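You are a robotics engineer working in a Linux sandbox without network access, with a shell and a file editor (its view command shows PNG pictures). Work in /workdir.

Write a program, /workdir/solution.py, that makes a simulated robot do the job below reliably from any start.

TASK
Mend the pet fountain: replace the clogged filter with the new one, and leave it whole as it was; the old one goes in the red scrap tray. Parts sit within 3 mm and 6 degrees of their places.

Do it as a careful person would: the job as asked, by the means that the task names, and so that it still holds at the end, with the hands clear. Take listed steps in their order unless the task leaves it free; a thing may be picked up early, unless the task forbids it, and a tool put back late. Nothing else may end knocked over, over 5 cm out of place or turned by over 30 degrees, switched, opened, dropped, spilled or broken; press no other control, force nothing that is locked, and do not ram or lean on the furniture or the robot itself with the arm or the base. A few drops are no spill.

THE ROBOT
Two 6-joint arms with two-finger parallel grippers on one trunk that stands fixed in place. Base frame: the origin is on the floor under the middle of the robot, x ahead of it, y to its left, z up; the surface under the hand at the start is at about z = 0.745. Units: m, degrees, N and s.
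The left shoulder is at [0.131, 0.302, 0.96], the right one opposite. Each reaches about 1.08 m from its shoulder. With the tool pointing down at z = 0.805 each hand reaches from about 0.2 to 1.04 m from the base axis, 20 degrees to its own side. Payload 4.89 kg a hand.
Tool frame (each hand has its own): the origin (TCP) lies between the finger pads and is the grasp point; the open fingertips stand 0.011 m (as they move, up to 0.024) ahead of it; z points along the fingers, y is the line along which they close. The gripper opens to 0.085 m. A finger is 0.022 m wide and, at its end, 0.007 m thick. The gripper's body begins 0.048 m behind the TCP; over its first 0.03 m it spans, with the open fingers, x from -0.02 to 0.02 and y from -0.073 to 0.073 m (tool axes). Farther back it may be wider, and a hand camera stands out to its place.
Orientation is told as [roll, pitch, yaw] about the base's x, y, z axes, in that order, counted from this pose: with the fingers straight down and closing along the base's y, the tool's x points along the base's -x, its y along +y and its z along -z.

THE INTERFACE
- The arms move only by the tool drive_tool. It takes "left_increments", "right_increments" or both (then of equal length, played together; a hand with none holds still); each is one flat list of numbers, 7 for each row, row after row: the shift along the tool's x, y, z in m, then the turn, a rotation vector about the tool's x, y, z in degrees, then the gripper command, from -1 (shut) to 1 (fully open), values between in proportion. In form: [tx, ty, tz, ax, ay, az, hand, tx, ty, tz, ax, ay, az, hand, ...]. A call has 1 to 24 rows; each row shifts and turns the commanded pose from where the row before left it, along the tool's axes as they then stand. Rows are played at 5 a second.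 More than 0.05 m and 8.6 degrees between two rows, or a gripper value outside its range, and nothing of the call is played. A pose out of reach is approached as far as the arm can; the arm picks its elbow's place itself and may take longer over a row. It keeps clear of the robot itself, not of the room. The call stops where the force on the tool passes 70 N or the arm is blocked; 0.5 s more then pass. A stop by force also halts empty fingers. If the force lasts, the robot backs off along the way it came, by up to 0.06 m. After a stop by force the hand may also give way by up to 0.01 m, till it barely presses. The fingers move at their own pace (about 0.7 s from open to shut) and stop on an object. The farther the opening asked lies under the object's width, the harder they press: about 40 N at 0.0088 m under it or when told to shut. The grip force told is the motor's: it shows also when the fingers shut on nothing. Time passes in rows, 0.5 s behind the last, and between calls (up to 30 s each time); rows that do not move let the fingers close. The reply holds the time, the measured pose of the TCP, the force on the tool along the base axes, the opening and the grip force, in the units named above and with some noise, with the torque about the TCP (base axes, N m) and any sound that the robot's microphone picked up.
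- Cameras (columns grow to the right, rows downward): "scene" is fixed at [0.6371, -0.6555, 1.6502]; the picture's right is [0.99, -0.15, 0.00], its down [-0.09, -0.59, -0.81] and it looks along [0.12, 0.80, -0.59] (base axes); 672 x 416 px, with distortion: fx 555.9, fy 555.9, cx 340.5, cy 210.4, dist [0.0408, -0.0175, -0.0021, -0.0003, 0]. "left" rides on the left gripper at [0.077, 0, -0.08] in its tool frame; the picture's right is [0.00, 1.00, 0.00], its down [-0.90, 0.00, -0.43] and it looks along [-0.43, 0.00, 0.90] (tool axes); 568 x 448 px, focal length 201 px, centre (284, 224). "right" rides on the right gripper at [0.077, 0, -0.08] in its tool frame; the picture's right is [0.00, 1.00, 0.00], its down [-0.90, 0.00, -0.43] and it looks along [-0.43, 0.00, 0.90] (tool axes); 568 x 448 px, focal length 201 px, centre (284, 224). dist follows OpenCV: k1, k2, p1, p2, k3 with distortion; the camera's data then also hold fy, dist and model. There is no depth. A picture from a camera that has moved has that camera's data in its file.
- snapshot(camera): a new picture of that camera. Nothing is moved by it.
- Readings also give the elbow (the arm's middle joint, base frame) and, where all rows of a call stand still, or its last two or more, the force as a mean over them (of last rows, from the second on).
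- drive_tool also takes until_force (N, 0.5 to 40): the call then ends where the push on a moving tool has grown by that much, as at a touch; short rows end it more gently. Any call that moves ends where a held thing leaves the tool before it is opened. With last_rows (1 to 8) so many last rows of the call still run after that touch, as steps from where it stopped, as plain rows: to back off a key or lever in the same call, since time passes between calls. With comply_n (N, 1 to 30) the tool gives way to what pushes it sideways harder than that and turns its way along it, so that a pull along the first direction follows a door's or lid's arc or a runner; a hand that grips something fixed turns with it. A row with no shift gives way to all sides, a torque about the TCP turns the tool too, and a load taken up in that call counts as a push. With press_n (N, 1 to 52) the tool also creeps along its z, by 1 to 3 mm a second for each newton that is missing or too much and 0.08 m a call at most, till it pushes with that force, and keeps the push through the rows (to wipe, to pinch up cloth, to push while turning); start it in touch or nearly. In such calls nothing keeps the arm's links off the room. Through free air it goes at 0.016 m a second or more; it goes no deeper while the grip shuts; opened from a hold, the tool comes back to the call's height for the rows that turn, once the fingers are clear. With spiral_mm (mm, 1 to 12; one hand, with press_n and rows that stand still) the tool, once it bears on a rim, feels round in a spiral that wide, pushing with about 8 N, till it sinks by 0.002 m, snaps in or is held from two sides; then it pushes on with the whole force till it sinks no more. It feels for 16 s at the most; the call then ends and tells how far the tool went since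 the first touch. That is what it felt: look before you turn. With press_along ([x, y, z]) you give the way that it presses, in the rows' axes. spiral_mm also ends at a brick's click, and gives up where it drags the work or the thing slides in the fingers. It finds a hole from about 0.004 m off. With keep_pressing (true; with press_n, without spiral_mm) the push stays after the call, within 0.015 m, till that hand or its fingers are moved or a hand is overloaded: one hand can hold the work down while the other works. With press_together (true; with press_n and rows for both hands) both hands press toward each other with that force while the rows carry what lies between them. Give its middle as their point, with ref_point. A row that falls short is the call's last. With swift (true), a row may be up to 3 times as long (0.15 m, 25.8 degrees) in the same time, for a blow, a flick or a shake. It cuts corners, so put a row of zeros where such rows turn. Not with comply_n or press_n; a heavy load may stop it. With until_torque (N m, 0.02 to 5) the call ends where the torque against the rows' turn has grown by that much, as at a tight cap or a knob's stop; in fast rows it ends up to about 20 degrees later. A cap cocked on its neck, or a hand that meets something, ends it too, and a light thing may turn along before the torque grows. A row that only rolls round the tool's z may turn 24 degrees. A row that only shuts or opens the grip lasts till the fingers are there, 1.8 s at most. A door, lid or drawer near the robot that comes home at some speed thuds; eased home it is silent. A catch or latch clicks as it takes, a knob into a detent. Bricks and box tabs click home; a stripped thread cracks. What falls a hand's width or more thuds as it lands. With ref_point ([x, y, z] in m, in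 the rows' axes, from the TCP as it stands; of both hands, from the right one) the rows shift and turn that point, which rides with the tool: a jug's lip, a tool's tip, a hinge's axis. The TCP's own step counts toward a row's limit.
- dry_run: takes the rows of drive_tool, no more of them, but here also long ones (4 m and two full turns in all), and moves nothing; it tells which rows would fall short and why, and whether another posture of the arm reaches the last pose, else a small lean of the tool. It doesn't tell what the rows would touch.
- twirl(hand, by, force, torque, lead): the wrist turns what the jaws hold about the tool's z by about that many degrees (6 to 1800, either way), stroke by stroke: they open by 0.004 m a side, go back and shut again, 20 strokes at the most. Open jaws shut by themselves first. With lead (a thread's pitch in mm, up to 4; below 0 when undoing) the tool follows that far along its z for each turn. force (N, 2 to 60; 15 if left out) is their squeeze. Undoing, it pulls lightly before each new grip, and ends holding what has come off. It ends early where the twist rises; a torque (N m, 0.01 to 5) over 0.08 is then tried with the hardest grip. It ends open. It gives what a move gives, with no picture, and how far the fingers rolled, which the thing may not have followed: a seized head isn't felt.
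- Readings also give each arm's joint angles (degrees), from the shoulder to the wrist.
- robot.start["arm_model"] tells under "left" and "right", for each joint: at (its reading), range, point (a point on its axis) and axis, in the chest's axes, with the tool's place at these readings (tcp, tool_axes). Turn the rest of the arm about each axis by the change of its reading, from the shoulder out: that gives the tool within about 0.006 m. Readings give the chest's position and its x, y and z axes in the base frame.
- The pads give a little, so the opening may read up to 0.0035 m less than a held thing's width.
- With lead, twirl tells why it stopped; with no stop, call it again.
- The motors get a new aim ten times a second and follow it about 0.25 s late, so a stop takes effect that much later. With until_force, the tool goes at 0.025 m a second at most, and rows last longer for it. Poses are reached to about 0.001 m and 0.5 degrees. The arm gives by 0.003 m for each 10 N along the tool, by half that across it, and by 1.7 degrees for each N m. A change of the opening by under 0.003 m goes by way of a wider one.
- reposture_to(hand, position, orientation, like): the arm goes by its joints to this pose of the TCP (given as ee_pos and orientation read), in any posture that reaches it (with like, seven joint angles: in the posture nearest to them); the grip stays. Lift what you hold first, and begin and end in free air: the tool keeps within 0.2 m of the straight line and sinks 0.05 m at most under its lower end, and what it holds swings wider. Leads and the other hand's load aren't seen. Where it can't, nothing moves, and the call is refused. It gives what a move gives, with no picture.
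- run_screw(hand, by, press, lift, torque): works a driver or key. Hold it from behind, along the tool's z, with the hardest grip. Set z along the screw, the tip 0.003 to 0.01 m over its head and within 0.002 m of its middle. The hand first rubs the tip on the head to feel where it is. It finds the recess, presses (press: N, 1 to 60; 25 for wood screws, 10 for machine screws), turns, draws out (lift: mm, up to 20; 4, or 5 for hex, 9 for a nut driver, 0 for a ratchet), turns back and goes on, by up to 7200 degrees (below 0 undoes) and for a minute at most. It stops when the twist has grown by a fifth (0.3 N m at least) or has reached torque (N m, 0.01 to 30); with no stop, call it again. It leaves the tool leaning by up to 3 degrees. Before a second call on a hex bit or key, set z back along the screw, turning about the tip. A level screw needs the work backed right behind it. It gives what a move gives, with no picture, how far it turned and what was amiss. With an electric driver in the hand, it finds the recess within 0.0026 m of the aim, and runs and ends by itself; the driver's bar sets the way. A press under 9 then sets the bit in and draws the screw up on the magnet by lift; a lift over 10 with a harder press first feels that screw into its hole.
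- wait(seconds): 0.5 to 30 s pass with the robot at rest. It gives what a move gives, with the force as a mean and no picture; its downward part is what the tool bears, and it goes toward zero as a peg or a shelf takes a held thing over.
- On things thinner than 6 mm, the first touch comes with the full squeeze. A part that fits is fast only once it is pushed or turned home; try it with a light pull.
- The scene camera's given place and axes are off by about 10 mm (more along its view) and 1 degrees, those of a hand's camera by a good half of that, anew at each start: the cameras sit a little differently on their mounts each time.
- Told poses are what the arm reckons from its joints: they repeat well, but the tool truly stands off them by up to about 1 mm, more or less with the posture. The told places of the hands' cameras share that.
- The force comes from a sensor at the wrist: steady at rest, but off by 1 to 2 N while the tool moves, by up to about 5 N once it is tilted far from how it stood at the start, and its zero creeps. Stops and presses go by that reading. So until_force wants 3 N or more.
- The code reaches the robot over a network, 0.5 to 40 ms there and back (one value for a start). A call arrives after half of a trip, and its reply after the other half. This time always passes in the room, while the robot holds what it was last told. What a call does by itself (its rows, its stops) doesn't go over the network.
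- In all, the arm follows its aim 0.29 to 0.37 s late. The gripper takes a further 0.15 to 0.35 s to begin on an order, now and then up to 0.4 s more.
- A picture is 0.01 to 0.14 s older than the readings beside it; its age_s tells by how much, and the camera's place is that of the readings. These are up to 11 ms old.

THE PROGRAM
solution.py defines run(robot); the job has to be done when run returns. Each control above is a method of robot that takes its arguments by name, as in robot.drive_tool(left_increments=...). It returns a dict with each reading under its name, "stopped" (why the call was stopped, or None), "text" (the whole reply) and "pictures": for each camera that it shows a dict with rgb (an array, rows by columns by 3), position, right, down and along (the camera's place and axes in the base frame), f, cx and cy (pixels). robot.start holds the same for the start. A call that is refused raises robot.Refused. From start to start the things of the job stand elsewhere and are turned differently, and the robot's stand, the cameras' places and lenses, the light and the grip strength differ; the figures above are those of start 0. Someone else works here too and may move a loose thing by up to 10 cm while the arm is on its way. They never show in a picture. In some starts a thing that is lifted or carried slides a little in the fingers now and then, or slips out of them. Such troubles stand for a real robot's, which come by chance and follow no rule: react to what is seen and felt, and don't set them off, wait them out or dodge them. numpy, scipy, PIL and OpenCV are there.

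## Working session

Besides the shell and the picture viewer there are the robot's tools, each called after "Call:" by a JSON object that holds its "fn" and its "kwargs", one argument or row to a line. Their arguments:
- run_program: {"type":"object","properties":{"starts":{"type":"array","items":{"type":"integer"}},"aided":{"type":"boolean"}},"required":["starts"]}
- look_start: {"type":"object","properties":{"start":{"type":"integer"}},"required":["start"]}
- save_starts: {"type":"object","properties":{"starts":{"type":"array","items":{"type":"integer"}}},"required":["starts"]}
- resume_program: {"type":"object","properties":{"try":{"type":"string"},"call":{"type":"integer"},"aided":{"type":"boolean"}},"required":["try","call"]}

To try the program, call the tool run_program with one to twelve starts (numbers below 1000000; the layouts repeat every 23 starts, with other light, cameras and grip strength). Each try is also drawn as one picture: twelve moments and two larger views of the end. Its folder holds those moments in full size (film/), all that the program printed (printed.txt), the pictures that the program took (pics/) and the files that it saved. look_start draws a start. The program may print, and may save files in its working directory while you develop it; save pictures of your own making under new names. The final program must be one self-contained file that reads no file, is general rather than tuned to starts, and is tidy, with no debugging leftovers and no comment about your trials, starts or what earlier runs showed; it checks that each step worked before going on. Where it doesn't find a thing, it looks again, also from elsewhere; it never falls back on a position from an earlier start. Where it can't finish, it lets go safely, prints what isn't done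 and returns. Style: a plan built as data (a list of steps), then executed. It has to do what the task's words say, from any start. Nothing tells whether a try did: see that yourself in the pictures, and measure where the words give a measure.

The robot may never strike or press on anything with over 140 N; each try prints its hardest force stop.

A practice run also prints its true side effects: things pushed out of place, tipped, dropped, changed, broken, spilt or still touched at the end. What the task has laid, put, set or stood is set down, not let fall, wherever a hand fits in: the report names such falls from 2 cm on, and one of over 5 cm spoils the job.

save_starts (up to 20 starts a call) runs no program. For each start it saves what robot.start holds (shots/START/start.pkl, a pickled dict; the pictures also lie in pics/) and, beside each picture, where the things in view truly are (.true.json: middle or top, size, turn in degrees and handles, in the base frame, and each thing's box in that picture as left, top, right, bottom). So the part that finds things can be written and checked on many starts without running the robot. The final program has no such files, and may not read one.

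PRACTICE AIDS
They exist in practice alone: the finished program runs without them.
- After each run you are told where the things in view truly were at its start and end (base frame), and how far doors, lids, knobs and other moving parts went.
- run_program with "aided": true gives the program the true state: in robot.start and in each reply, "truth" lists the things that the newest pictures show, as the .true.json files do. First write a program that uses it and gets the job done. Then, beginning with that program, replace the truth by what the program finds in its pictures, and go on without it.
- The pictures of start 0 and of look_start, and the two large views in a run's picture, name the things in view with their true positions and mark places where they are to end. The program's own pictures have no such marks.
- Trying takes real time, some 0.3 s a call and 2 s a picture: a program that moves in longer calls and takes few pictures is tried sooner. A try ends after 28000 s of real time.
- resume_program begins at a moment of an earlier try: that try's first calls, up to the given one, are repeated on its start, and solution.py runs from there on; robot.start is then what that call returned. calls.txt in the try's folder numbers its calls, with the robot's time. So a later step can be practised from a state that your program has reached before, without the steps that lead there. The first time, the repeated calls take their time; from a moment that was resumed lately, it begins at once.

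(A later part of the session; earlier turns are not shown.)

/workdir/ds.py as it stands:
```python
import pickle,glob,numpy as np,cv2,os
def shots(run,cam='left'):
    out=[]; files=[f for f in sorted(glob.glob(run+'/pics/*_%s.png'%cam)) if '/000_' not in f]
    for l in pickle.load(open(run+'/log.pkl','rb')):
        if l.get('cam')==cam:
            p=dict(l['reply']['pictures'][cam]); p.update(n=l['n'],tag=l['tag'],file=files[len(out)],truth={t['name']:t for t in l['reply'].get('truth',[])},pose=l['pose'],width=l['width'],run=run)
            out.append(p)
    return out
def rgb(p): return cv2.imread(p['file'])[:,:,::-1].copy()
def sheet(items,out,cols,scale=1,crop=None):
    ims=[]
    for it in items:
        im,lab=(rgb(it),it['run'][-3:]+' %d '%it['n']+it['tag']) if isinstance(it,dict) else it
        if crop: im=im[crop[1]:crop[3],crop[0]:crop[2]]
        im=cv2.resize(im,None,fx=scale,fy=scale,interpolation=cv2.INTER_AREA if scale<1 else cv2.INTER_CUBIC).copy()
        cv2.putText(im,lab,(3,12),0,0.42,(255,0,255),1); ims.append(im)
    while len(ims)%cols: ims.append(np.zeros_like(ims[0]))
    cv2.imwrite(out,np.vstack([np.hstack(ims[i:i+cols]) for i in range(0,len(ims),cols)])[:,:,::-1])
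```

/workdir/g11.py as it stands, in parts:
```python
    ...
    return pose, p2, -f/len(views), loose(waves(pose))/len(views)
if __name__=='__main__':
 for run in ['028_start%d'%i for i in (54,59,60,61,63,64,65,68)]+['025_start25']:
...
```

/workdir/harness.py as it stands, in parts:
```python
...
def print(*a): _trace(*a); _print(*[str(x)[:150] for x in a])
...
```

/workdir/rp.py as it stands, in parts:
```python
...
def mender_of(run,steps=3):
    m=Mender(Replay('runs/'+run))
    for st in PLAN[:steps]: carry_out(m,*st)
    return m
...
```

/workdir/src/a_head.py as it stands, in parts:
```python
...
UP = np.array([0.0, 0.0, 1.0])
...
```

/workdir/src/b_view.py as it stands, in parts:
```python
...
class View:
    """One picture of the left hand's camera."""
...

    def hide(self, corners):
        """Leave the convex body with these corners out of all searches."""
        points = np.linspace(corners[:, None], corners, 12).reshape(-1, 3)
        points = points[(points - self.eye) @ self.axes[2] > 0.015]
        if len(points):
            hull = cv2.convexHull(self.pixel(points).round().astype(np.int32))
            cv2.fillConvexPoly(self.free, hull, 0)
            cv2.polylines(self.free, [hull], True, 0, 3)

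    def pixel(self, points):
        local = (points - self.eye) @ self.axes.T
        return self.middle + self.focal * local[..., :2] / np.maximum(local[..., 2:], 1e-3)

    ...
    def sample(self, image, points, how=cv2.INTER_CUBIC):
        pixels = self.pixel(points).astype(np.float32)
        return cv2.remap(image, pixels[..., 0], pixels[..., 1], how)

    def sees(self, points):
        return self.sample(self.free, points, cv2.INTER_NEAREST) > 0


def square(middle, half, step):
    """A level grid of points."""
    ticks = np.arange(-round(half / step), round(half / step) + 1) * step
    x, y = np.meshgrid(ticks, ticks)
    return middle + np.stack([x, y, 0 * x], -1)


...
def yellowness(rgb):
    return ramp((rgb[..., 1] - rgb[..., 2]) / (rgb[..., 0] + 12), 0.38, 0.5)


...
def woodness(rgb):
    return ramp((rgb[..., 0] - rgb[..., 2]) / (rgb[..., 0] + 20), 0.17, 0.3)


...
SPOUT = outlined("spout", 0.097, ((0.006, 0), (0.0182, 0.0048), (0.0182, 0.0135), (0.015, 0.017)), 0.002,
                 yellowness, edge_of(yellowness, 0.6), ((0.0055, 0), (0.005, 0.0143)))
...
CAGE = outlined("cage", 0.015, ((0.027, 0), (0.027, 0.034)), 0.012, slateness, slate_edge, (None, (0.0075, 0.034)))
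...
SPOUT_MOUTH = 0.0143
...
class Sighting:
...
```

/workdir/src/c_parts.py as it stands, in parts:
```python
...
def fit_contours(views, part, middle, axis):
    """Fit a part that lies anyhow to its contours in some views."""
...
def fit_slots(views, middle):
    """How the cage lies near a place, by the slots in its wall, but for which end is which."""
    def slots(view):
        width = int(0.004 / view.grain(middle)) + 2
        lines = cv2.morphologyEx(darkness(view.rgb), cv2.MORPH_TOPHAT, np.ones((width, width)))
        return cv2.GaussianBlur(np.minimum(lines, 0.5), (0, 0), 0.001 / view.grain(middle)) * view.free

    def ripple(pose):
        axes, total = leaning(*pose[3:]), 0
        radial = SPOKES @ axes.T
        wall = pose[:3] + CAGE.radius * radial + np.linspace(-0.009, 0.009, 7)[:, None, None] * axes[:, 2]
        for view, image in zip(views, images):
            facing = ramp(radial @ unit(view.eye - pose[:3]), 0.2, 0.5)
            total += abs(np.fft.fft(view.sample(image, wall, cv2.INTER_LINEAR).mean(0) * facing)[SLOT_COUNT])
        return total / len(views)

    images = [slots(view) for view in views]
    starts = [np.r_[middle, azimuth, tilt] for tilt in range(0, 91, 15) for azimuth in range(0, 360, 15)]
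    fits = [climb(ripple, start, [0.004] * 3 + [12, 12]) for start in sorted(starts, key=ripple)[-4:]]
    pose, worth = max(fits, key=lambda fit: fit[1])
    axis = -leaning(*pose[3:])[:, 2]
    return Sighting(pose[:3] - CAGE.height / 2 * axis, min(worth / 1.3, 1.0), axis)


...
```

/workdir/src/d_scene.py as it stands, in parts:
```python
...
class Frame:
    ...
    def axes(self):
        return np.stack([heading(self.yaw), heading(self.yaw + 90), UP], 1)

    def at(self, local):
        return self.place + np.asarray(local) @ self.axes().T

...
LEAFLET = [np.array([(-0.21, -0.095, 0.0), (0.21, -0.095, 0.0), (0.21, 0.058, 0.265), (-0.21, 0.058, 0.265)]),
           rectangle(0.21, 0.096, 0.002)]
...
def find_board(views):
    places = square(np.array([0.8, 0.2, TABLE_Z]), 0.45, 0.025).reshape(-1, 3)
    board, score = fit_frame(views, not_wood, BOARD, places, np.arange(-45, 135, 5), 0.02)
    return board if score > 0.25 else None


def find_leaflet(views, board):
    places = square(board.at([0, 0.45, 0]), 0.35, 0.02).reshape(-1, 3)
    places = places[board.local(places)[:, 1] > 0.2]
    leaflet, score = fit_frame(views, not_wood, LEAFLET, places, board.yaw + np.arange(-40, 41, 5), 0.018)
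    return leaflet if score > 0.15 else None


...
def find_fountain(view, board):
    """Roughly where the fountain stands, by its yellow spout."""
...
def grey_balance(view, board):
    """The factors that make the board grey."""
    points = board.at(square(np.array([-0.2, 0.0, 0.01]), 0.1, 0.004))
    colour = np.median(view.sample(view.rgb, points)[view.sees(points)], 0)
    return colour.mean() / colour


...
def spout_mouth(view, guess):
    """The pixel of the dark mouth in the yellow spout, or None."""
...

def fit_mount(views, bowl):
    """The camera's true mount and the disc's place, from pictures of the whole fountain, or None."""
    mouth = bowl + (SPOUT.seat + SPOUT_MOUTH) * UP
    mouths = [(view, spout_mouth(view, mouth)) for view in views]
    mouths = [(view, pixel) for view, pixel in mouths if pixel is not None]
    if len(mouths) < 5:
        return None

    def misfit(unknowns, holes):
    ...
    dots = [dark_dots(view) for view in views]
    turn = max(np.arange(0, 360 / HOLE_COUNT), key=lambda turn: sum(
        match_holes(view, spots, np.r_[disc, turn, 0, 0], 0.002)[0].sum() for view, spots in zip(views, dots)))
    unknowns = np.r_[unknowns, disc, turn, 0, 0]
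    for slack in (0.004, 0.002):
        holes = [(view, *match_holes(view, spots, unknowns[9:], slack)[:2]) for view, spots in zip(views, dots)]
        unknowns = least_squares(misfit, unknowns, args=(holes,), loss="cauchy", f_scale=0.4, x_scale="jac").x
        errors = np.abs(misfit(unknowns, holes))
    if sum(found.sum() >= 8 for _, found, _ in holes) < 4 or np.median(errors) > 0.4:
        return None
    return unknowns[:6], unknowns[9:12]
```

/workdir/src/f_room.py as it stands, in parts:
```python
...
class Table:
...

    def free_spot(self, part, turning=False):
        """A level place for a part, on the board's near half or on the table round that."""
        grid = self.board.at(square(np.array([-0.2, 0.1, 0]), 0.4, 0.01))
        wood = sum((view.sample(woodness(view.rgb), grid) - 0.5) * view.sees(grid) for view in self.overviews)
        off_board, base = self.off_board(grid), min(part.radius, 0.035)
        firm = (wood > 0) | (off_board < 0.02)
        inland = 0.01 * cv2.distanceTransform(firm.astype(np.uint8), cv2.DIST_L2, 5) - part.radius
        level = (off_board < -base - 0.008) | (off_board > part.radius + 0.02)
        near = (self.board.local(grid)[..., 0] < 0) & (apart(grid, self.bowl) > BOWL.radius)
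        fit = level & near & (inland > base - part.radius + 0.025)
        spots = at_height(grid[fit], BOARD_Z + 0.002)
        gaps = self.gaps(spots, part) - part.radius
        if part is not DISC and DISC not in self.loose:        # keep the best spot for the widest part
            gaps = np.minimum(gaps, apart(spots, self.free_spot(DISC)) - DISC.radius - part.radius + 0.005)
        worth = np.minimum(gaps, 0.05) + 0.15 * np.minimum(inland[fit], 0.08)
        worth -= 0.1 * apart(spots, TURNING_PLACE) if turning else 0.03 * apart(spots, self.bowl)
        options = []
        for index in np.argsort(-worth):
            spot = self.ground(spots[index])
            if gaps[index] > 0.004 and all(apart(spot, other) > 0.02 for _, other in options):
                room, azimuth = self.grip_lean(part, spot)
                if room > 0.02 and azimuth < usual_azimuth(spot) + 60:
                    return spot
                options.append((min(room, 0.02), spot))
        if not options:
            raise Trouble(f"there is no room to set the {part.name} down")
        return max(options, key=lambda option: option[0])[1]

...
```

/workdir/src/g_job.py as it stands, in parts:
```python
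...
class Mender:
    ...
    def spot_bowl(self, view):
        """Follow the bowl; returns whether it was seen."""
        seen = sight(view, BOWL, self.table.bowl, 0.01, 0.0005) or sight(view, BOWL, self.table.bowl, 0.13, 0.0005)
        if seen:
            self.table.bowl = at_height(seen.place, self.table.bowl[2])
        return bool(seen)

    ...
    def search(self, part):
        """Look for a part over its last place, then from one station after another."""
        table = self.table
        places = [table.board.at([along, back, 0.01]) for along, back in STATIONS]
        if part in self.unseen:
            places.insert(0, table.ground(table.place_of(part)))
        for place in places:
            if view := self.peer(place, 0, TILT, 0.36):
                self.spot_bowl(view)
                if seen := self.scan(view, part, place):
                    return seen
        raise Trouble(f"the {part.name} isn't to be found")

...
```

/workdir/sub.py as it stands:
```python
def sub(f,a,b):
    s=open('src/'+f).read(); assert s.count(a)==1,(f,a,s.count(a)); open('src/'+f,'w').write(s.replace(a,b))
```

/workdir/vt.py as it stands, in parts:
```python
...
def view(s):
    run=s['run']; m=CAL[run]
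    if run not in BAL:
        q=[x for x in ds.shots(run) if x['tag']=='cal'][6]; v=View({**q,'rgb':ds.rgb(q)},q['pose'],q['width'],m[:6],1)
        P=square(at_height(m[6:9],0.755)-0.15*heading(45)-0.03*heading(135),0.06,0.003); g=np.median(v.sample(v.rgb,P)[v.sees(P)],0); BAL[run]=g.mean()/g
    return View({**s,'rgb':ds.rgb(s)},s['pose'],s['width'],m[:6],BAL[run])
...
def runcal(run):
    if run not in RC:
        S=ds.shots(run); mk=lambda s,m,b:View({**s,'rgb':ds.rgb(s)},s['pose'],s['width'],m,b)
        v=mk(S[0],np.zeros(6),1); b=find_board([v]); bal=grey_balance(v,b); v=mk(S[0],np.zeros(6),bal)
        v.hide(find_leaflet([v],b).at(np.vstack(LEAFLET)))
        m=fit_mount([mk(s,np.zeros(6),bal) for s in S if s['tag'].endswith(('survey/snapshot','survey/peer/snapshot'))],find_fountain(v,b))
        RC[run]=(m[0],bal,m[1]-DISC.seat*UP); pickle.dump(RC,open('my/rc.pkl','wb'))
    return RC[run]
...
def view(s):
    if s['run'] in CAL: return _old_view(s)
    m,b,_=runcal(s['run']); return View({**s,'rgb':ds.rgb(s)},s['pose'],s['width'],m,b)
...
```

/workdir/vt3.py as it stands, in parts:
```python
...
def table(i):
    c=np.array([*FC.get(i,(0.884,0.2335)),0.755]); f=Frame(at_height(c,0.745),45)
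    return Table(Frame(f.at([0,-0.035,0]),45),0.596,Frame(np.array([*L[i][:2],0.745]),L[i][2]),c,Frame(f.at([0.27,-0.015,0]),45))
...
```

```bash
cd /workdir && python - <<'E'
from sub import sub
sub('c_parts.py','''    return Sighting(pose[:3] - CAGE.height / 2 * axis, min(worth / 1.3, 1.0), axis)''','''    quality = (min(worth / 1.3, 1.0) + fit_contours(views, CAGE, pose[:3], axis).quality) / 2
    return Sighting(pose[:3] - CAGE.height / 2 * axis, quality, axis)''')
sub('b_view.py','''    def hide(self, corners):
        """Leave the convex body with these corners out of all searches."""
        points = np.linspace(corners[:, None], corners, 12).reshape(-1, 3)
        points = points[(points - self.eye) @ self.axes[2] > 0.015]
        if len(points):
            hull = cv2.convexHull(self.pixel(points).round().astype(np.int32))
            cv2.fillConvexPoly(self.free, hull, 0)
            cv2.polylines(self.free, [hull], True, 0, 3)
''','''    def mask(self, corners):
        """The pixels of the convex body with these corners."""
        points = np.linspace(corners[:, None], corners, 12).reshape(-1, 3)
        points = points[(points - self.eye) @ self.axes[2] > 0.015]
        mask = np.zeros_like(self.free)
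        if len(points):
            hull = cv2.convexHull(self.pixel(points).round().astype(np.int32))
            cv2.fillConvexPoly(mask, hull, 1)
            cv2.polylines(mask, [hull], True, 1, 3)
        return mask

    def hide(self, corners):
        """Leave a convex body out of all searches."""
        self.free *= 1 - self.mask(corners)
''')
sub('f_room.py','''    def free_spot(self, part, turning=False):
        """A level place for a part, on the board's near half or on the table round that."""
        grid = self.board.at(square(np.array([-0.2, 0.1, 0]), 0.4, 0.01))
        wood = sum((view.sample(woodness(view.rgb), grid) - 0.5) * view.sees(grid) for view in self.overviews)
        off_board, base = self.off_board(grid), min(part.radius, 0.035)
        firm = (wood > 0) | (off_board < 0.02)
        inland = 0.01 * cv2.distanceTransform(firm.astype(np.uint8), cv2.DIST_L2, 5) - part.radius
''','''    def top(self):
        """A grid of places, and how far each is inside the table's top."""
        grid = self.board.at(square(np.array([-0.1, 0.1, 0]), 0.5, 0.01))
        wood = sum((view.sample(woodness(view.rgb), grid) - 0.5) * view.sees(grid) for view in self.overviews)
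        firm = (wood > 0) | (self.off_board(grid) < 0.02)
        return grid, 0.01 * cv2.distanceTransform(firm.astype(np.uint8), cv2.DIST_L2, 5)

    def corners(self):
        grid, inland = self.top()
        places = grid[inland > 0.01]
        return places[cv2.convexHull(np.float32(places[:, :2]), returnPoints=False)[:, 0]]

    def free_spot(self, part, turning=False):
        """A level place for a part, on the board's near half or on the table round that."""
        grid, inland = self.top()
        off_board, base = self.off_board(grid), min(part.radius, 0.035)
''')
sub('f_room.py','(inland > base - part.radius + 0.025)','(inland > base + 0.025)')
sub('f_room.py','np.minimum(inland[fit], 0.08)','np.minimum(inland[fit] - part.radius, 0.08)')
sub('g_job.py','''                self.spot_bowl(view)
                if seen := self.scan''','''                self.spot_bowl(view)
                view.free *= view.mask(table.corners())
                if seen := self.scan''')
E
cat > g17.py <<'E'
from rp import *
items=[]
for run in ('030_start86','030_start78','030_start85','030_start88','030_start83','029_start70','028_start69','030_start80'):
    try: m=mender_of(run,2)
    except End as e: print(run,e); continue
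    T=m.table; S=[s for s in ds.shots('runs/'+run) if 'search' in s['tag'] and 'inspect' not in s['tag']]
    s=S[min(2,len(S)-1)]; v=View({**s,'rgb':ds.rgb(s)},s['pose'],s['width'],m.mount,m.balance); c=T.corners()
    im=v.rgb.clip(0,255); im[...,1]*=0.5+0.5*v.mask(c); items.append((im.astype(np.uint8),run+' %d'%len(c)))
ds.sheet(items,'my/a.png',4,0.7)
E
python g17.py;  . ./fn.sh; t 030_start84 1 48 150 | grep -v "travel \[" | head -30; t 030_start84 222 250 150;  t 030_start87 197 228 330
```

```text
 1 2.8 r survey/first_look [0.4192, -0.4197, 1.0501] F [1.0, -0.7, 0.4] w 0.0852 0.1 
 2 4.1 l survey/first_look [0.3955, 0.2613, 1.2002] F [0.6, 0.3, -0.6] w 0.0852 0.1 
 3 8.9 l survey/first_look [0.5496, 0.1202, 1.2] F [1.7, 2.5, -2.4] w 0.0852 0.2 
 find_board -> Frame(place=([0.8968, 0.2008, 0.745 ]), yaw=44.384274559680655)
 find_leaflet -> Frame(place=([0.745 , 0.5068, 0.745 ]), yaw=39.218940850420495)
 find_fountain -> [0.8708 0.2288 0.755 ]
 find_tray -> Frame(place=([1.0771, 0.4054, 0.745 ]), yaw=43.75976867543328)
Again: survey the table and calibrate the camera, as the camera couldn't be calibrated.
 22 28.9 r survey/first_look [0.4193, -0.4196, 1.0501] F [1.1, -0.8, -0.1] w 0.0852 0.0 
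 23 30.7 l survey/first_look [0.803, 0.1953, 1.2001] F [1.2, 0.0, -0.6] w 0.0852 0.1 
 24 35.8 l survey/first_look [0.5498, 0.1197, 1.1997] F [2.6, 2.7, -1.9] w 0.0852 0.1 
 find_board -> Frame(place=([0.8981, 0.1999, 0.745 ]), yaw=44.413968833553426)
 find_leaflet -> Frame(place=([0.744 , 0.5051, 0.745 ]), yaw=39.061239656744824)
 find_fountain -> [0.8701 0.2279 0.755 ]
 find_tray -> Frame(place=([1.0781, 0.4057, 0.745 ]), yaw=43.5689652097589)
 find_board -> Frame(place=([0.9091, 0.2074, 0.745 ]), yaw=45.10751553233462)
 find_leaflet -> Frame(place=([0.7504, 0.5075, 0.745 ]), yaw=40.09843519816363)
 find_tray -> Frame(place=([1.0868, 0.4138, 0.745 ]), yaw=45.011741449075245)
 find_leaflet -> Frame(place=([0.7512, 0.5075, 0.745 ]), yaw=40.188298151732184)
222 310.9 l fit(dome)/slide_on(dome)/let_go(dome)/open_to [0.8798, 0.231, 0.8511] F [2.7, 1.7, -1.7] w 0.0744 0.0 
223 312.4 l fit(dome)/slide_on(dome)/let_go(dome) [0.8796, 0.2309, 0.9307] F [2.4, 2.1, -1.9] w 0.0744 0.0 
 sight dome [0.883 0.233 0.827] 0.02 -> (([0.8826, 0.233 , 0.8254]), 0.99, 0.0)
225 314.0 l fit(spout)/pick(spout)/locate(spout)/travel [0.9057, 0.0775, 0.9143] F [2.5, 1.4, -1.7] w 0.0584 0.1 
226 314.8 l fit(spout)/pick(spout)/locate(spout)/travel [0.9061, 0.079, 0.8935] F [2.0, 2.3, -1.1] w 0.0584 0.1 
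 sight spout [0.91 0.08 0.755] 0.02 -> (([0.9104, 0.0801, 0.7557]), 0.91, 0.0)
228 316.0 l fit(spout)/pick(spout) [0.9062, 0.0781, 0.8278] F [2.4, 2.0, -1.5] w 0.0584 0.1 
 sight spout [0.91 0.08 0.755] 0.015 -> (([0.9136, 0.0851, 0.7558]), 0.89, 0.0)
Again: push the spout home, as the spout has moved.
230 317.1 l fit(spout)/pick(spout)/locate(spout)/travel [0.9061, 0.078, 0.8934] F [1.9, 1.8, -2.3] w 0.0584 0.0 
 sight spout [0.91 0.08 0.755] 0.02 -> None
 sight spout [0.91 0.08 0.755] 0.13 -> (([0.9529, 0.1381, 0.7555]), 0.71, 0.0)
232 318.2 l fit(spout)/pick(spout)/locate(spout)/travel [0.9062, 0.0781, 0.9149] F [2.0, 2.0, -1.3] w 0.0584 0.0 
233 319.3 l fit(spout)/pick(spout)/locate(spout)/travel [0.9485, 0.1375, 0.9155] F [2.3, 1.7, -1.5] w 0.0584 0.1 
234 320.2 l fit(spout)/pick(spout)/locate(spout)/travel [0.9485, 0.1373, 0.8937] F [2.2, 1.9, -1.5] w 0.0584 0.1 
 sight spout [0.953 0.138 0.755] 0.02 -> (([0.9525, 0.1375, 0.7557]), 0.92, 0.0)
236 323.3 l fit(spout)/pick(spout)/move_out(spout)/travel [0.9481, 0.1371, 0.9146] F [2.4, 1.6, -1.5] w 0.0524 0.1 
237 325.9 l fit(spout)/pick(spout)/move_out(spout)/travel [0.5999, 0.0495, 0.944] F [1.4, 0.3, 0.1] w 0.0524 0.1 
238 331.4 l fit(spout)/pick(spout)/move_out(spout)/travel [0.6, 0.0494, 0.9439] F [0.5, -0.2, -0.2] w 0.0524 0.1 
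239 336.1 l fit(spout)/pick(spout)/move_out(spout)/travel [0.6, 0.0495, 0.9439] F [0.7, 0.1, -0.1] w 0.0524 0.1 
240 338.8 l fit(spout)/pick(spout)/move_out(spout)/travel [0.9505, 0.1386, 0.9145] F [0.5, -0.2, 0.2] w 0.0524 0.0 
241 339.8 l fit(spout)/pick(spout)/move_out(spout)/travel [0.9506, 0.1392, 0.8424] F [0.8, 0.0, 0.6] w 0.0524 0.1 
242 343.1 l fit(spout)/pick(spout)/move_out(spout)/descend(spout) [0.9507, 0.1395, 0.7809] F [1.7, 0.0, 0.7] w 0.0524 0.1 {'until_force': 6} 
243 345.2 l fit(spout)/pick(spout)/move_out(spout)/grasp(spout)/open_to [0.9507, 0.1395, 0.7808] F [1.5, 0.3, 0.7] w 0.0348 21.3 
244 346.7 l fit(spout)/pick(spout)/move_out(spout)/travel [0.951, 0.1394, 0.9239] F [1.4, -0.3, -0.2] w 0.0348 21.6 
245 352.2 l fit(spout)/pick(spout)/move_out(spout)/travel [0.7839, 0.1065, 0.9248] F [1.4, -0.5, -0.7] w 0.0348 21.6 
246 357.7 l fit(spout)/pick(spout)/move_out(spout)/travel [0.6175, 0.0737, 0.9251] F [1.4, 0.1, -0.4] w 0.0348 21.7 
247 359.0 l fit(spout)/pick(spout)/move_out(spout)/travel [0.617, 0.0728, 0.8118] F [1.0, 0.2, -0.3] w 0.0348 21.5 
248 361.6 l fit(spout)/pick(spout)/move_out(spout) [0.6169, 0.073, 0.7811] F [1.6, 0.0, -0.2] w 0.0348 21.1 {'until_force': 3} STOP 9 
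249 363.1 l fit(spout)/pick(spout)/move_out(spout)/open_to [0.6169, 0.073, 0.7811] F [1.4, 0.1, -0.3] w 0.0612 0.2 
250 364.5 l fit(spout)/pick(spout)/move_out(spout) [0.6166, 0.0734, 0.8608] F [1.2, 0.3, -0.9] w 0.0612 0.1 
Again: push the spout home, as the spout stood in a tight place.
197 293.1 l fit(dome)/slide_on(dome)/let_go(dome)/open_to [0.8814, 0.231, 0.8521] F [-1.2, 0.7, 1.8] w 0.0744 0.0 
198 294.5 l fit(dome)/slide_on(dome)/let_go(dome) [0.8815, 0.231, 0.9316] F [-1.3, 0.4, 1.0] w 0.0744 0.0 
 sight dome [0.884 0.232 0.826] 0.02 -> (([0.8841, 0.2318, 0.8292]), 1.0, 0.0)
200 296.1 l fit(spout)/pick(spout)/locate(spout)/travel [0.942, 0.0871, 0.9146] F [-1.8, 0.4, 1.6] w 0.0584 0.1 
201 297.0 l fit(spout)/pick(spout)/locate(spout)/travel [0.9426, 0.0871, 0.8927] F [-1.0, -0.1, 1.0] w 0.0584 0.0 
 sight spout [0.946 0.09 0.755] 0.02 -> (([0.9458, 0.0897, 0.7568]), 1.0, 0.0)
203 298.2 l fit(spout)/pick(spout) [0.9426, 0.0866, 0.8283] F [-0.4, 0.5, 2.2] w 0.0584 0.1 
 sight spout [0.946 0.09 0.755] 0.015 -> (([0.9497, 0.093 , 0.7561]), 0.99, 0.0)
Again: push the spout home, as the spout has moved.
205 299.4 l fit(spout)/pick(spout)/locate(spout)/travel [0.9427, 0.0867, 0.8922] F [-1.5, 0.3, 0.7] w 0.0584 0.0 
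 sight spout [0.946 0.09 0.755] 0.02 -> None
 sight spout [0.946 0.09 0.755] 0.13 -> (([1.0183, 0.144 , 0.7549]), 0.85, 0.0)
207 300.4 l fit(spout)/pick(spout)/locate(spout)/travel [0.9429, 0.0866, 0.9146] F [-0.3, 0.4, 0.5] w 0.0579 0.0 
208 302.5 l fit(spout)/pick(spout)/locate(spout)/travel [1.0138, 0.1445, 0.9152] F [-1.3, -0.1, 2.2] w 0.0584 0.0 
209 303.3 l fit(spout)/pick(spout)/locate(spout)/travel [1.0134, 0.1445, 0.893] F [-1.1, 1.0, 1.5] w 0.0584 0.0 
 sight spout [1.018 0.144 0.755] 0.02 -> (([1.0176, 0.1431, 0.7571]), 1.0, 0.0)
211 304.5 l fit(spout)/pick(spout) [1.013, 0.1423, 0.8283] F [-1.0, 0.7, 2.2] w 0.0584 0.1 
 sight spout [1.018 0.143 0.755] 0.015 -> (([1.0173, 0.143 , 0.7562]), 1.0, 0.0)
213 307.2 l fit(spout)/pick(spout)/descend(spout) [1.0128, 0.1424, 0.783] F [-0.8, 0.6, 2.3] w 0.0584 0.1 {'until_force': 6} 
 sight spout [1.017 0.143 0.755] 0.015 -> (([1.0171, 0.1434, 0.7559]), 0.99, 0.0)
215 309.4 l fit(spout)/pick(spout)/grasp(spout)/open_to [1.0128, 0.1424, 0.7827] F [-1.0, 0.4, 2.0] w 0.0355 36.6 
216 311.9 l fit(spout)/pick(spout)/lift/carry [1.0133, 0.1427, 0.9027] F [-1.3, 0.6, 1.1] w 0.0355 36.3 
217 313.6 l fit(spout)/slide_on(spout)/bring/travel [0.8796, 0.2297, 0.9035] F [-0.9, 0.1, 0.8] w 0.0355 36.4 
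 sight spout [0.883 0.232 0.875] 0.015 -> (([0.8828, 0.2311, 0.8746]), 0.67, 0.0)
 sight bowl [0.884 0.232 0.755] 0.01 -> (([0.8834, 0.2318, 0.7546]), 0.93, 0.0)
219 314.6 l fit(spout)/slide_on(spout) [0.8812, 0.23, 0.9035] F [-0.9, 0.0, 1.1] w 0.0355 36.3 
220 316.7 l fit(spout)/slide_on(spout)/push_home(spout) [0.8814, 0.2303, 0.8851] F [-1.0, 0.3, 1.0] w 0.0352 35.4 {'until_force': 15} STOP 7 
221 319.2 l fit(spout)/slide_on(spout)/push_home(spout) [0.8804, 0.2303, 0.8788] F [-1.6, 1.4, 2.7] w 0.0352 35.2 {'press_n': 15, 'spiral_mm': 4, 'press_along': [-0.5045276238150191, -0.004520707875185631, 0.8633837153941912]} STOP 2 (left hand): it sank and bears again, or is held from !the left tool went since the first touch:
222 320.6 l fit(spout)/slide_on(spout)/push_home(spout) [0.8804, 0.2304, 0.8788] F [-1.2, 1.3, 3.6] w 0.0352 35.8 {'until_force': 15} STOP 2 
223 326.4 l fit(spout)/slide_on(spout)/push_home(spout) [0.8792, 0.2306, 0.8788] F [-2.3, 0.4, 4.6] w 0.0352 35.1 {'press_n': 15, 'spiral_mm': 4, 'press_along': [-0.5165333288666417, 0.002988929910669652, 0.8562618679282259]} STOP 2 (left hand): it sank and bears again, or is held from !the left tool went since the first touch: 
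224 327.9 l fit(spout)/slide_on(spout)/let_go(spout)/open_to [0.8798, 0.2307, 0.8774] F [-1.5, 0.3, 1.8] w 0.056 0.0 
225 329.4 l fit(spout)/slide_on(spout)/let_go(spout) [0.8789, 0.2311, 0.9575] F [-0.9, 0.4, 1.2] w 0.056 0.2 
 sight spout [0.884 0.233 0.852] 0.02 -> (([0.8833, 0.2323, 0.8545]), 0.89, 0.0)
227 332.0 l put_leaflet_back/slide_leaflet/spot_leaflet/overlook/travel [0.5994, 0.0499, 0.9445] F [1.3, 1.1, -0.7] w 0.056 0.1 
228 333.3 l put_leaflet_back/slide_leaflet/spot_leaflet/overlook/travel [0.6007, 0.0502, 0.9446] F [0.7, 0.3, 0.3] w 0.056 0.0 
```

View /workdir/my/a.png

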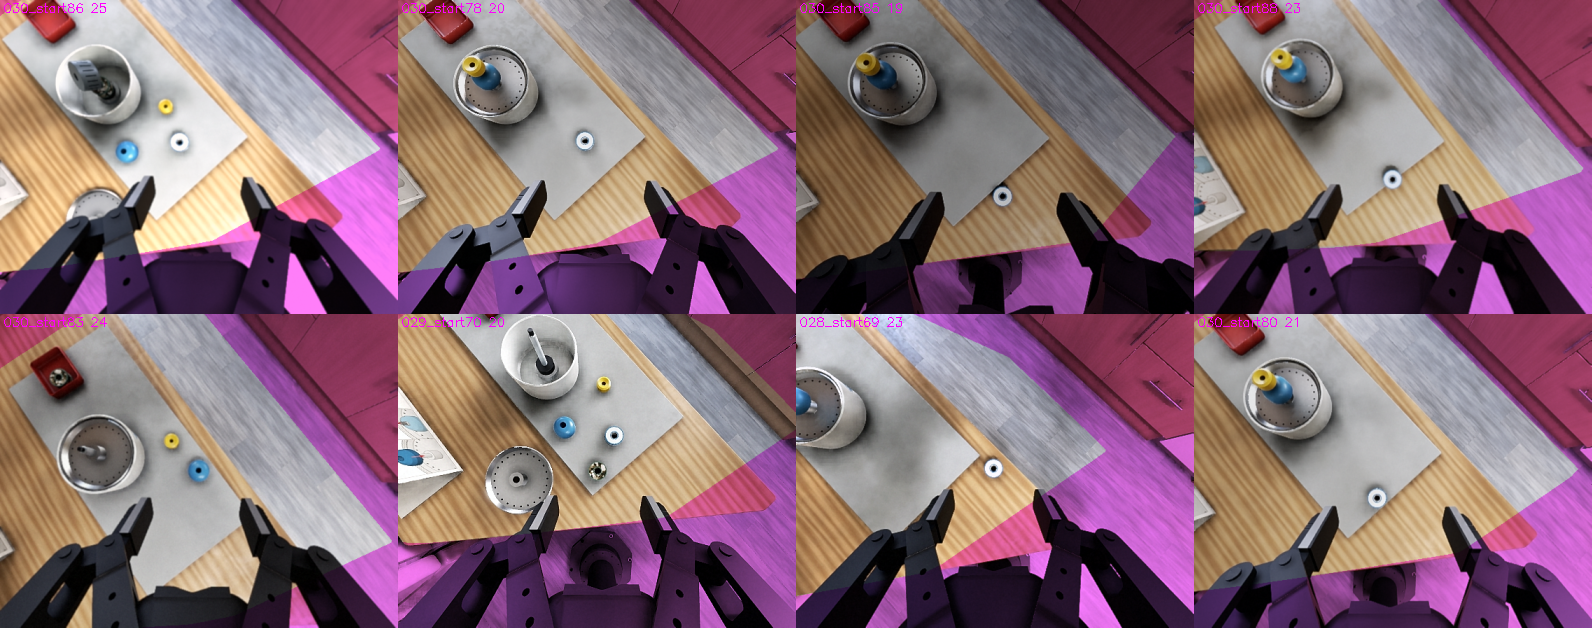

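```bash
cd /workdir && python - <<'E'
from sub import sub
sub('f_room.py','''        grid = self.board.at(square(np.array([-0.1, 0.1, 0]), 0.5, 0.01))
        wood = sum((view.sample(woodness(view.rgb), grid) - 0.5) * view.sees(grid) for view in self.overviews)
        firm = (wood > 0) | (self.off_board(grid) < 0.02)
        return grid, 0.01 * cv2.distanceTransform(firm.astype(np.uint8), cv2.DIST_L2, 5)
''','''        grid = self.board.at(square(np.zeros(3), 0.7, 0.01))
        wood = sum((view.sample(woodness(view.rgb), grid) - 0.5) * view.sees(grid) for view in self.overviews)
        regions = cv2.connectedComponents(np.uint8((wood > 0) | (self.off_board(grid) < 0.02)), connectivity=4)[1]
        firm = regions == regions[len(grid) // 2, len(grid) // 2]
        return grid, 0.01 * cv2.distanceTransform(np.uint8(firm), cv2.DIST_L2, 5)
''')
E
python g17.py; cat g3.py | head -20; for r in runs/030_*; do echo $r $(grep -c spiral_mm $r/trace.txt) $(grep spiral_mm $r/trace.txt | grep -o "push_home([a-z]*)" | tr '\n' ' ' | sed 's/push_home//g'); done
cat > g18.py <<'E'
from vt import *
run='runs/'+sys.argv[1]; S=ds.shots(run); mk=lambda s,m,b:View({**s,'rgb':ds.rgb(s)},s['pose'],s['width'],m,b)
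v=mk(S[0],np.zeros(6),1); b=find_board([v]); bal=grey_balance(v,b); v=mk(S[0],np.zeros(6),bal)
v.hide(find_leaflet([v],b).at(np.vstack(LEAFLET))); bowl=find_fountain(v,b)
import itertools,inspect
src=open('src/d_scene.py').read(); src=src[src.index('def fit_mount'):].replace("    if sum(found","    print('mouths',len(mouths),'holes',[int(f.sum()) for _,f,_ in holes],'med %.2f'%np.median(errors),unknowns.round(4)[:12],'mouth errs',errors[6:6+2*len(mouths)].reshape(-1,2).max(1).round(1)); global UN; UN=unknowns\n    if sum(found")
exec(src)
items=[]
for k,G in itertools.groupby(S,key=lambda s:s['tag'].endswith('survey/peer/snapshot')):
    if k:
        V=[mk(s,np.zeros(6),bal) for s in G]; px=[spout_mouth(v,bowl+(SPOUT.seat+SPOUT_MOUTH)*UP) for v in V]; print(fit_mount(V,bowl) is not None)
        for v,p in zip(V,px):
            im=v.rgb.clip(0,255).astype(np.uint8); c=v.pixel(UN[6:9]).astype(int)
            if p is not None: cv2.circle(im,tuple(int(x) for x in p.round()),1,(255,0,0),-1)
            im=cv2.copyMakeBorder(im,100,100,100,100,0)[c[1]+30:c[1]+200,c[0]+15:c[0]+185]; items.append((im,''))
ds.sheet(items,'my/b.png',8,1.15)
E
python g18.py 030_start84
```

```text
from rp import *
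ims=[]
for run in sys.argv[1:]:
    m=mender_of(run,3); T=m.table; t0=time.time()
    for p in (SPOUT,DOME,DISC,CAGE):
        T.loose[p]=T.free_spot(p); print(p.name,T.loose[p].round(3),np.round(T.grip_lean(p,T.loose[p]),3),end='; ')
    T.loose[CAGE]=T.loose[DISC]; T.loose.pop(NEW_FILTER); d=T.free_spot(DISC); print('2nd',d.round(3),np.round(T.grip_lean(DISC,d),3),round(time.time()-t0,1))
    draw(T,[(d,0.078,(0,255,0))]); ims.append((cv2.imread('my/a.png')[100:,:,::-1],run))
ds.sheet(ims,'my/a.png',4,0.5)
runs/030_start78 0
runs/030_start79 0
runs/030_start80 0
runs/030_start81 0
runs/030_start82 1 (new)
runs/030_start83 1 (spout)
runs/030_start84 0
runs/030_start85 0
runs/030_start86 3 (cage) (disc) (spout)
runs/030_start87 3 (disc) (spout) (spout)
runs/030_start88 1 (disc)
runs/030_start89 0
mouths 8 holes [7, 4, 3, 0, 5, 3, 2, 1] med 0.26 [ 0.0117  0.0025  0.0289 -0.0347  0.0058  0.0025  0.8832  0.2253  0.8645  0.8832  0.226   0.8022] mouth errs [0.2 0.1 0.7 0.1 1.  0.7 4.3 3.2]
False
mouths 8 holes [24, 24, 24, 24, 24, 22, 21, 22] med 0.08 [ 0.0019 -0.0053  0.0076 -0.0079 -0.0082  0.013   0.8834  0.233   0.8662  0.8834  0.2331  0.8045] mouth errs [0.1 0.1 0.  0.1 0.  0.2 0.7 3.5]
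True
```

View /workdir/my/b.png

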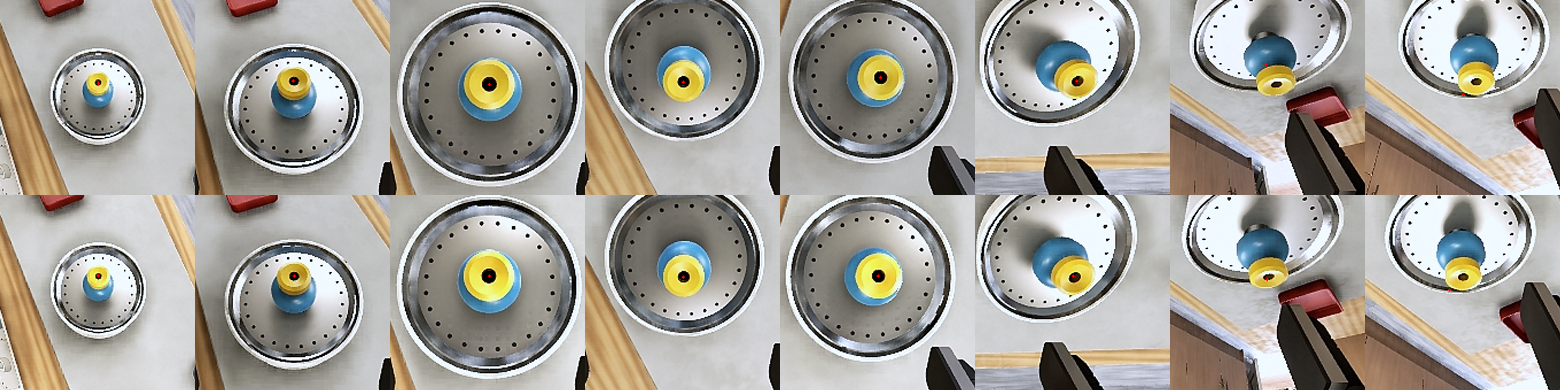

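View /workdir/my/a.png

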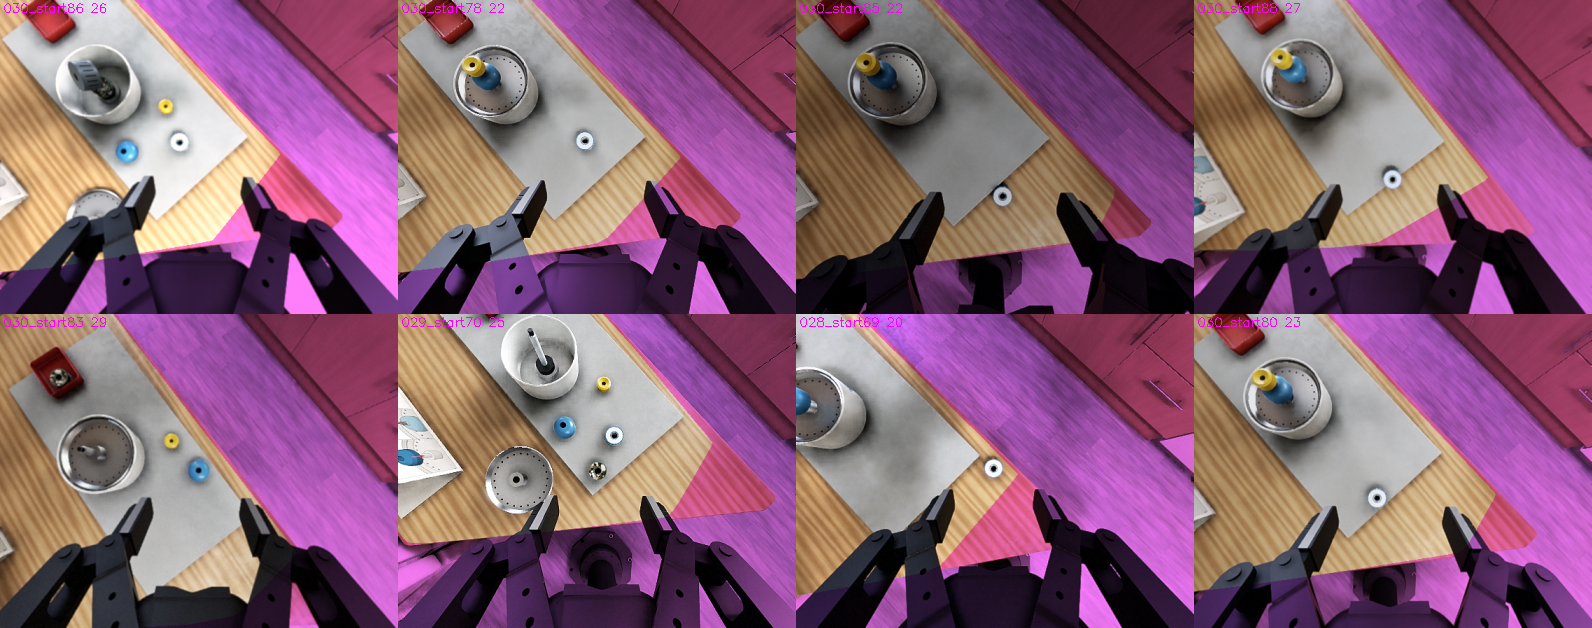

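```bash
cd /workdir && cat > g19.py <<'E'
from vt import *
import glob,itertools
from multiprocessing import Pool
def new_mouth(view, guess):
    points = square(guess, 0.045, 0.001)
    yellow = cv2.GaussianBlur(view.sample(yellowness(view.rgb), points) * view.sees(points), (0, 0), 9)
    if yellow.max() < 0.2:
        return None
    points = square(points[np.unravel_index(yellow.argmax(), yellow.shape)], 0.02, 0.00025)
    red = view.sample(view.rgb, points)[..., 0].copy()
    pit = cv2.GaussianBlur(cv2.morphologyEx(red, cv2.MORPH_BLACKHAT, np.ones((49, 49))), (0, 0), 12)
    return view.pixel(points[np.unravel_index(pit.argmax(), pit.shape)])
src=open('src/d_scene.py').read(); src=src[src.index('def fit_mount'):].replace("    if sum(found","    global INFO; INFO=(errors[6:6+2*len(mouths)].reshape(-1,2).max(1)/0.3,[int(f.sum()) for _,f,_ in holes],unknowns)\n    if sum(found")
exec(src); old_mouth=spout_mouth
def one(run):
    global spout_mouth
    S=ds.shots(run); mk=lambda s,m,b:View({**s,'rgb':ds.rgb(s)},s['pose'],s['width'],m,b)
    v=mk(S[0],np.zeros(6),1); b=find_board([v]); bal=grey_balance(v,b); v=mk(S[0],np.zeros(6),bal)
    v.hide(find_leaflet([v],b).at(np.vstack(LEAFLET))); bowl=find_fountain(v,b)
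    G=[s for s in S if s['tag'].endswith('survey/peer/snapshot')][:8]; out=run[5:]; U=[]
    if len(G)<5: return out
    for spout_mouth in (old_mouth,new_mouth):
        r=fit_mount([mk(s,np.zeros(6),bal) for s in G],bowl); e=INFO[0]; U.append(INFO[2])
        out+=' | %s n%d out%d med%.2f max%.1f holes%d'%('ok' if r else 'FAIL',len(e),(e>2).sum(),np.median(e),e.max(),sum(INFO[1]))
    return out+' d %.2f mm'%(1000*np.abs(U[0]-U[1])[[0,1,2,9,10,11]].max())
if __name__=='__main__':
    R=[r for p in sys.argv[1:] for r in sorted(glob.glob('runs/%s*'%p))]
    with Pool(2) as P:
        for o in P.imap(one,R): print(o)
E
OMP_NUM_THREADS=1 python g19.py 026 027 029 030
```

```text
026_start35 | ok n8 out0 med0.15 max0.5 holes187 | ok n8 out1 med0.22 max15.6 holes187 d 0.01 mm
026_start36 | ok n8 out0 med0.35 max0.7 holes183 | FAIL n8 out7 med7.67 max10.7 holes32 d 38.71 mm
026_start37 | ok n8 out0 med0.25 max0.7 holes180 | ok n8 out1 med0.20 max22.6 holes180 d 0.01 mm
026_start38 | ok n8 out1 med0.14 max2.0 holes179 | ok n8 out0 med0.23 max1.2 holes179 d 0.03 mm
026_start39 | ok n8 out0 med0.32 max0.8 holes187 | ok n8 out1 med0.14 max19.3 holes187 d 0.01 mm
026_start40 | ok n8 out0 med0.14 max0.3 holes185 | FAIL n8 out4 med2.43 max23.1 holes18 d 12.65 mm
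026_start41 | ok n8 out0 med0.39 max0.7 holes185 | ok n8 out0 med0.33 max0.4 holes185 d 0.01 mm
026_start42 | ok n8 out0 med0.23 max0.5 holes185 | ok n8 out4 med3.94 max21.7 holes101 d 11.41 mm
026_start43 | ok n8 out0 med0.20 max1.6 holes185 | ok n8 out0 med0.15 max0.3 holes185 d 0.01 mm
026_start44 | ok n8 out1 med0.36 max14.4 holes184 | ok n8 out1 med0.35 max12.9 holes184 d 0.00 mm
026_start45 | ok n8 out0 med0.25 max0.6 holes187 | ok n8 out6 med4.90 max11.3 holes96 d 3.62 mm
026_start46 | ok n8 out1 med0.15 max16.5 holes185 | FAIL n8 out6 med5.29 max31.3 holes14 d 40.98 mm
027_start47 | ok n8 out0 med0.18 max0.2 holes187 | ok n8 out1 med0.18 max15.7 holes187 d 0.00 mm
027_start48 | ok n8 out0 med0.14 max0.5 holes185 | ok n8 out0 med0.17 max0.5 holes185 d 0.00 mm
027_start49 | ok n8 out0 med0.19 max0.5 holes185 | FAIL n8 out6 med5.90 max15.2 holes12 d 36.72 mm
027_start50 | ok n8 out0 med0.08 max0.3 holes186 | ok n8 out2 med0.07 max19.7 holes186 d 0.01 mm
027_start51 | ok n8 out0 med0.12 max0.2 holes181 | FAIL n8 out3 med0.90 max12.3 holes70 d 18.68 mm
027_start52 | ok n8 out0 med0.21 max0.5 holes188 | ok n8 out2 med0.22 max24.5 holes188 d 0.01 mm
027_start53 | ok n8 out1 med0.25 max16.3 holes186 | ok n8 out0 med0.23 max0.5 holes186 d 0.00 mm
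027_start54 | ok n8 out0 med0.29 max1.3 holes170 | ok n8 out2 med0.33 max22.4 holes172 d 0.10 mm
027_start55 | ok n8 out1 med0.16 max2.7 holes188 | ok n8 out2 med0.30 max26.5 holes188 d 0.01 mm
027_start56 | ok n8 out1 med0.16 max17.6 holes186 | ok n8 out0 med0.12 max0.3 holes186 d 0.00 mm
027_start57 | ok n8 out0 med0.39 max0.7 holes187 | ok n8 out5 med2.42 max14.7 holes100 d 9.67 mm
027_start58 | ok n8 out0 med0.14 max0.6 holes179 | FAIL n8 out6 med4.14 max12.6 holes9 d 52.16 mm
029_start70 | ok n8 out0 med0.16 max0.7 holes186 | ok n8 out1 med0.22 max15.6 holes187 d 0.02 mm
029_start71 | ok n8 out1 med0.19 max17.9 holes182 | FAIL n8 out5 med7.10 max23.5 holes8 d 50.20 mm
029_start72 | ok n8 out0 med0.18 max0.3 holes186 | FAIL n8 out6 med5.03 max13.5 holes13 d 65.11 mm
029_start73 | ok n8 out0 med0.26 max0.4 holes186 | FAIL n8 out2 med0.31 max16.0 holes50 d 1.29 mm
029_start74 | ok n8 out0 med0.09 max0.2 holes183 | FAIL n8 out5 med6.00 max16.5 holes55 d 39.49 mm
029_start75 | ok n8 out0 med0.19 max0.3 holes187 | ok n8 out1 med0.13 max17.4 holes187 d 0.00 mm
029_start76 | ok n8 out0 med0.46 max1.4 holes183 | ok n8 out0 med0.31 max1.5 holes183 d 0.08 mm
029_start77 | ok n8 out0 med0.27 max1.1 holes168 | FAIL n8 out4 med2.44 max13.9 holes17 d 47.90 mm
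030_start78 | ok n8 out0 med0.16 max0.5 holes184 | ok n8 out0 med0.14 max0.4 holes184 d 0.00 mm
030_start79 | ok n8 out0 med0.35 max0.5 holes187 | ok n8 out0 med0.35 max0.4 holes187 d 0.00 mm
030_start80 | ok n8 out1 med0.16 max16.6 holes185 | ok n8 out1 med0.22 max12.4 holes185 d 0.01 mm
030_start81 | ok n8 out1 med0.20 max17.5 holes184 | ok n8 out0 med0.25 max0.5 holes184 d 0.00 mm
030_start82 | ok n8 out1 med0.17 max18.8 holes185 | ok n8 out1 med0.14 max21.6 holes185 d 0.00 mm
030_start83 | ok n8 out0 med0.28 max1.4 holes184 | FAIL n8 out5 med4.23 max32.4 holes54 d 47.00 mm
030_start84 | FAIL n8 out5 med2.21 max14.3 holes25 | ok n8 out1 med0.35 max2.0 holes184 d 21.01 mm
030_start85 | ok n8 out0 med0.22 max2.0 holes185 | ok n8 out3 med0.56 max28.1 holes178 d 0.08 mm
030_start86 | ok n8 out0 med0.10 max0.2 holes177 | FAIL n8 out7 med6.88 max17.7 holes12 d 46.89 mm
030_start87 | ok n8 out1 med0.15 max16.3 holes181 | ok n8 out2 med0.17 max22.3 holes181 d 0.00 mm
030_start88 | ok n8 out0 med0.06 max0.3 holes185 | FAIL n8 out7 med8.48 max22.1 holes17 d 27.12 mm
030_start89 | ok n8 out0 med0.11 max0.3 holes187 | ok n8 out1 med0.10 max21.1 holes187 d 0.00 mm
```

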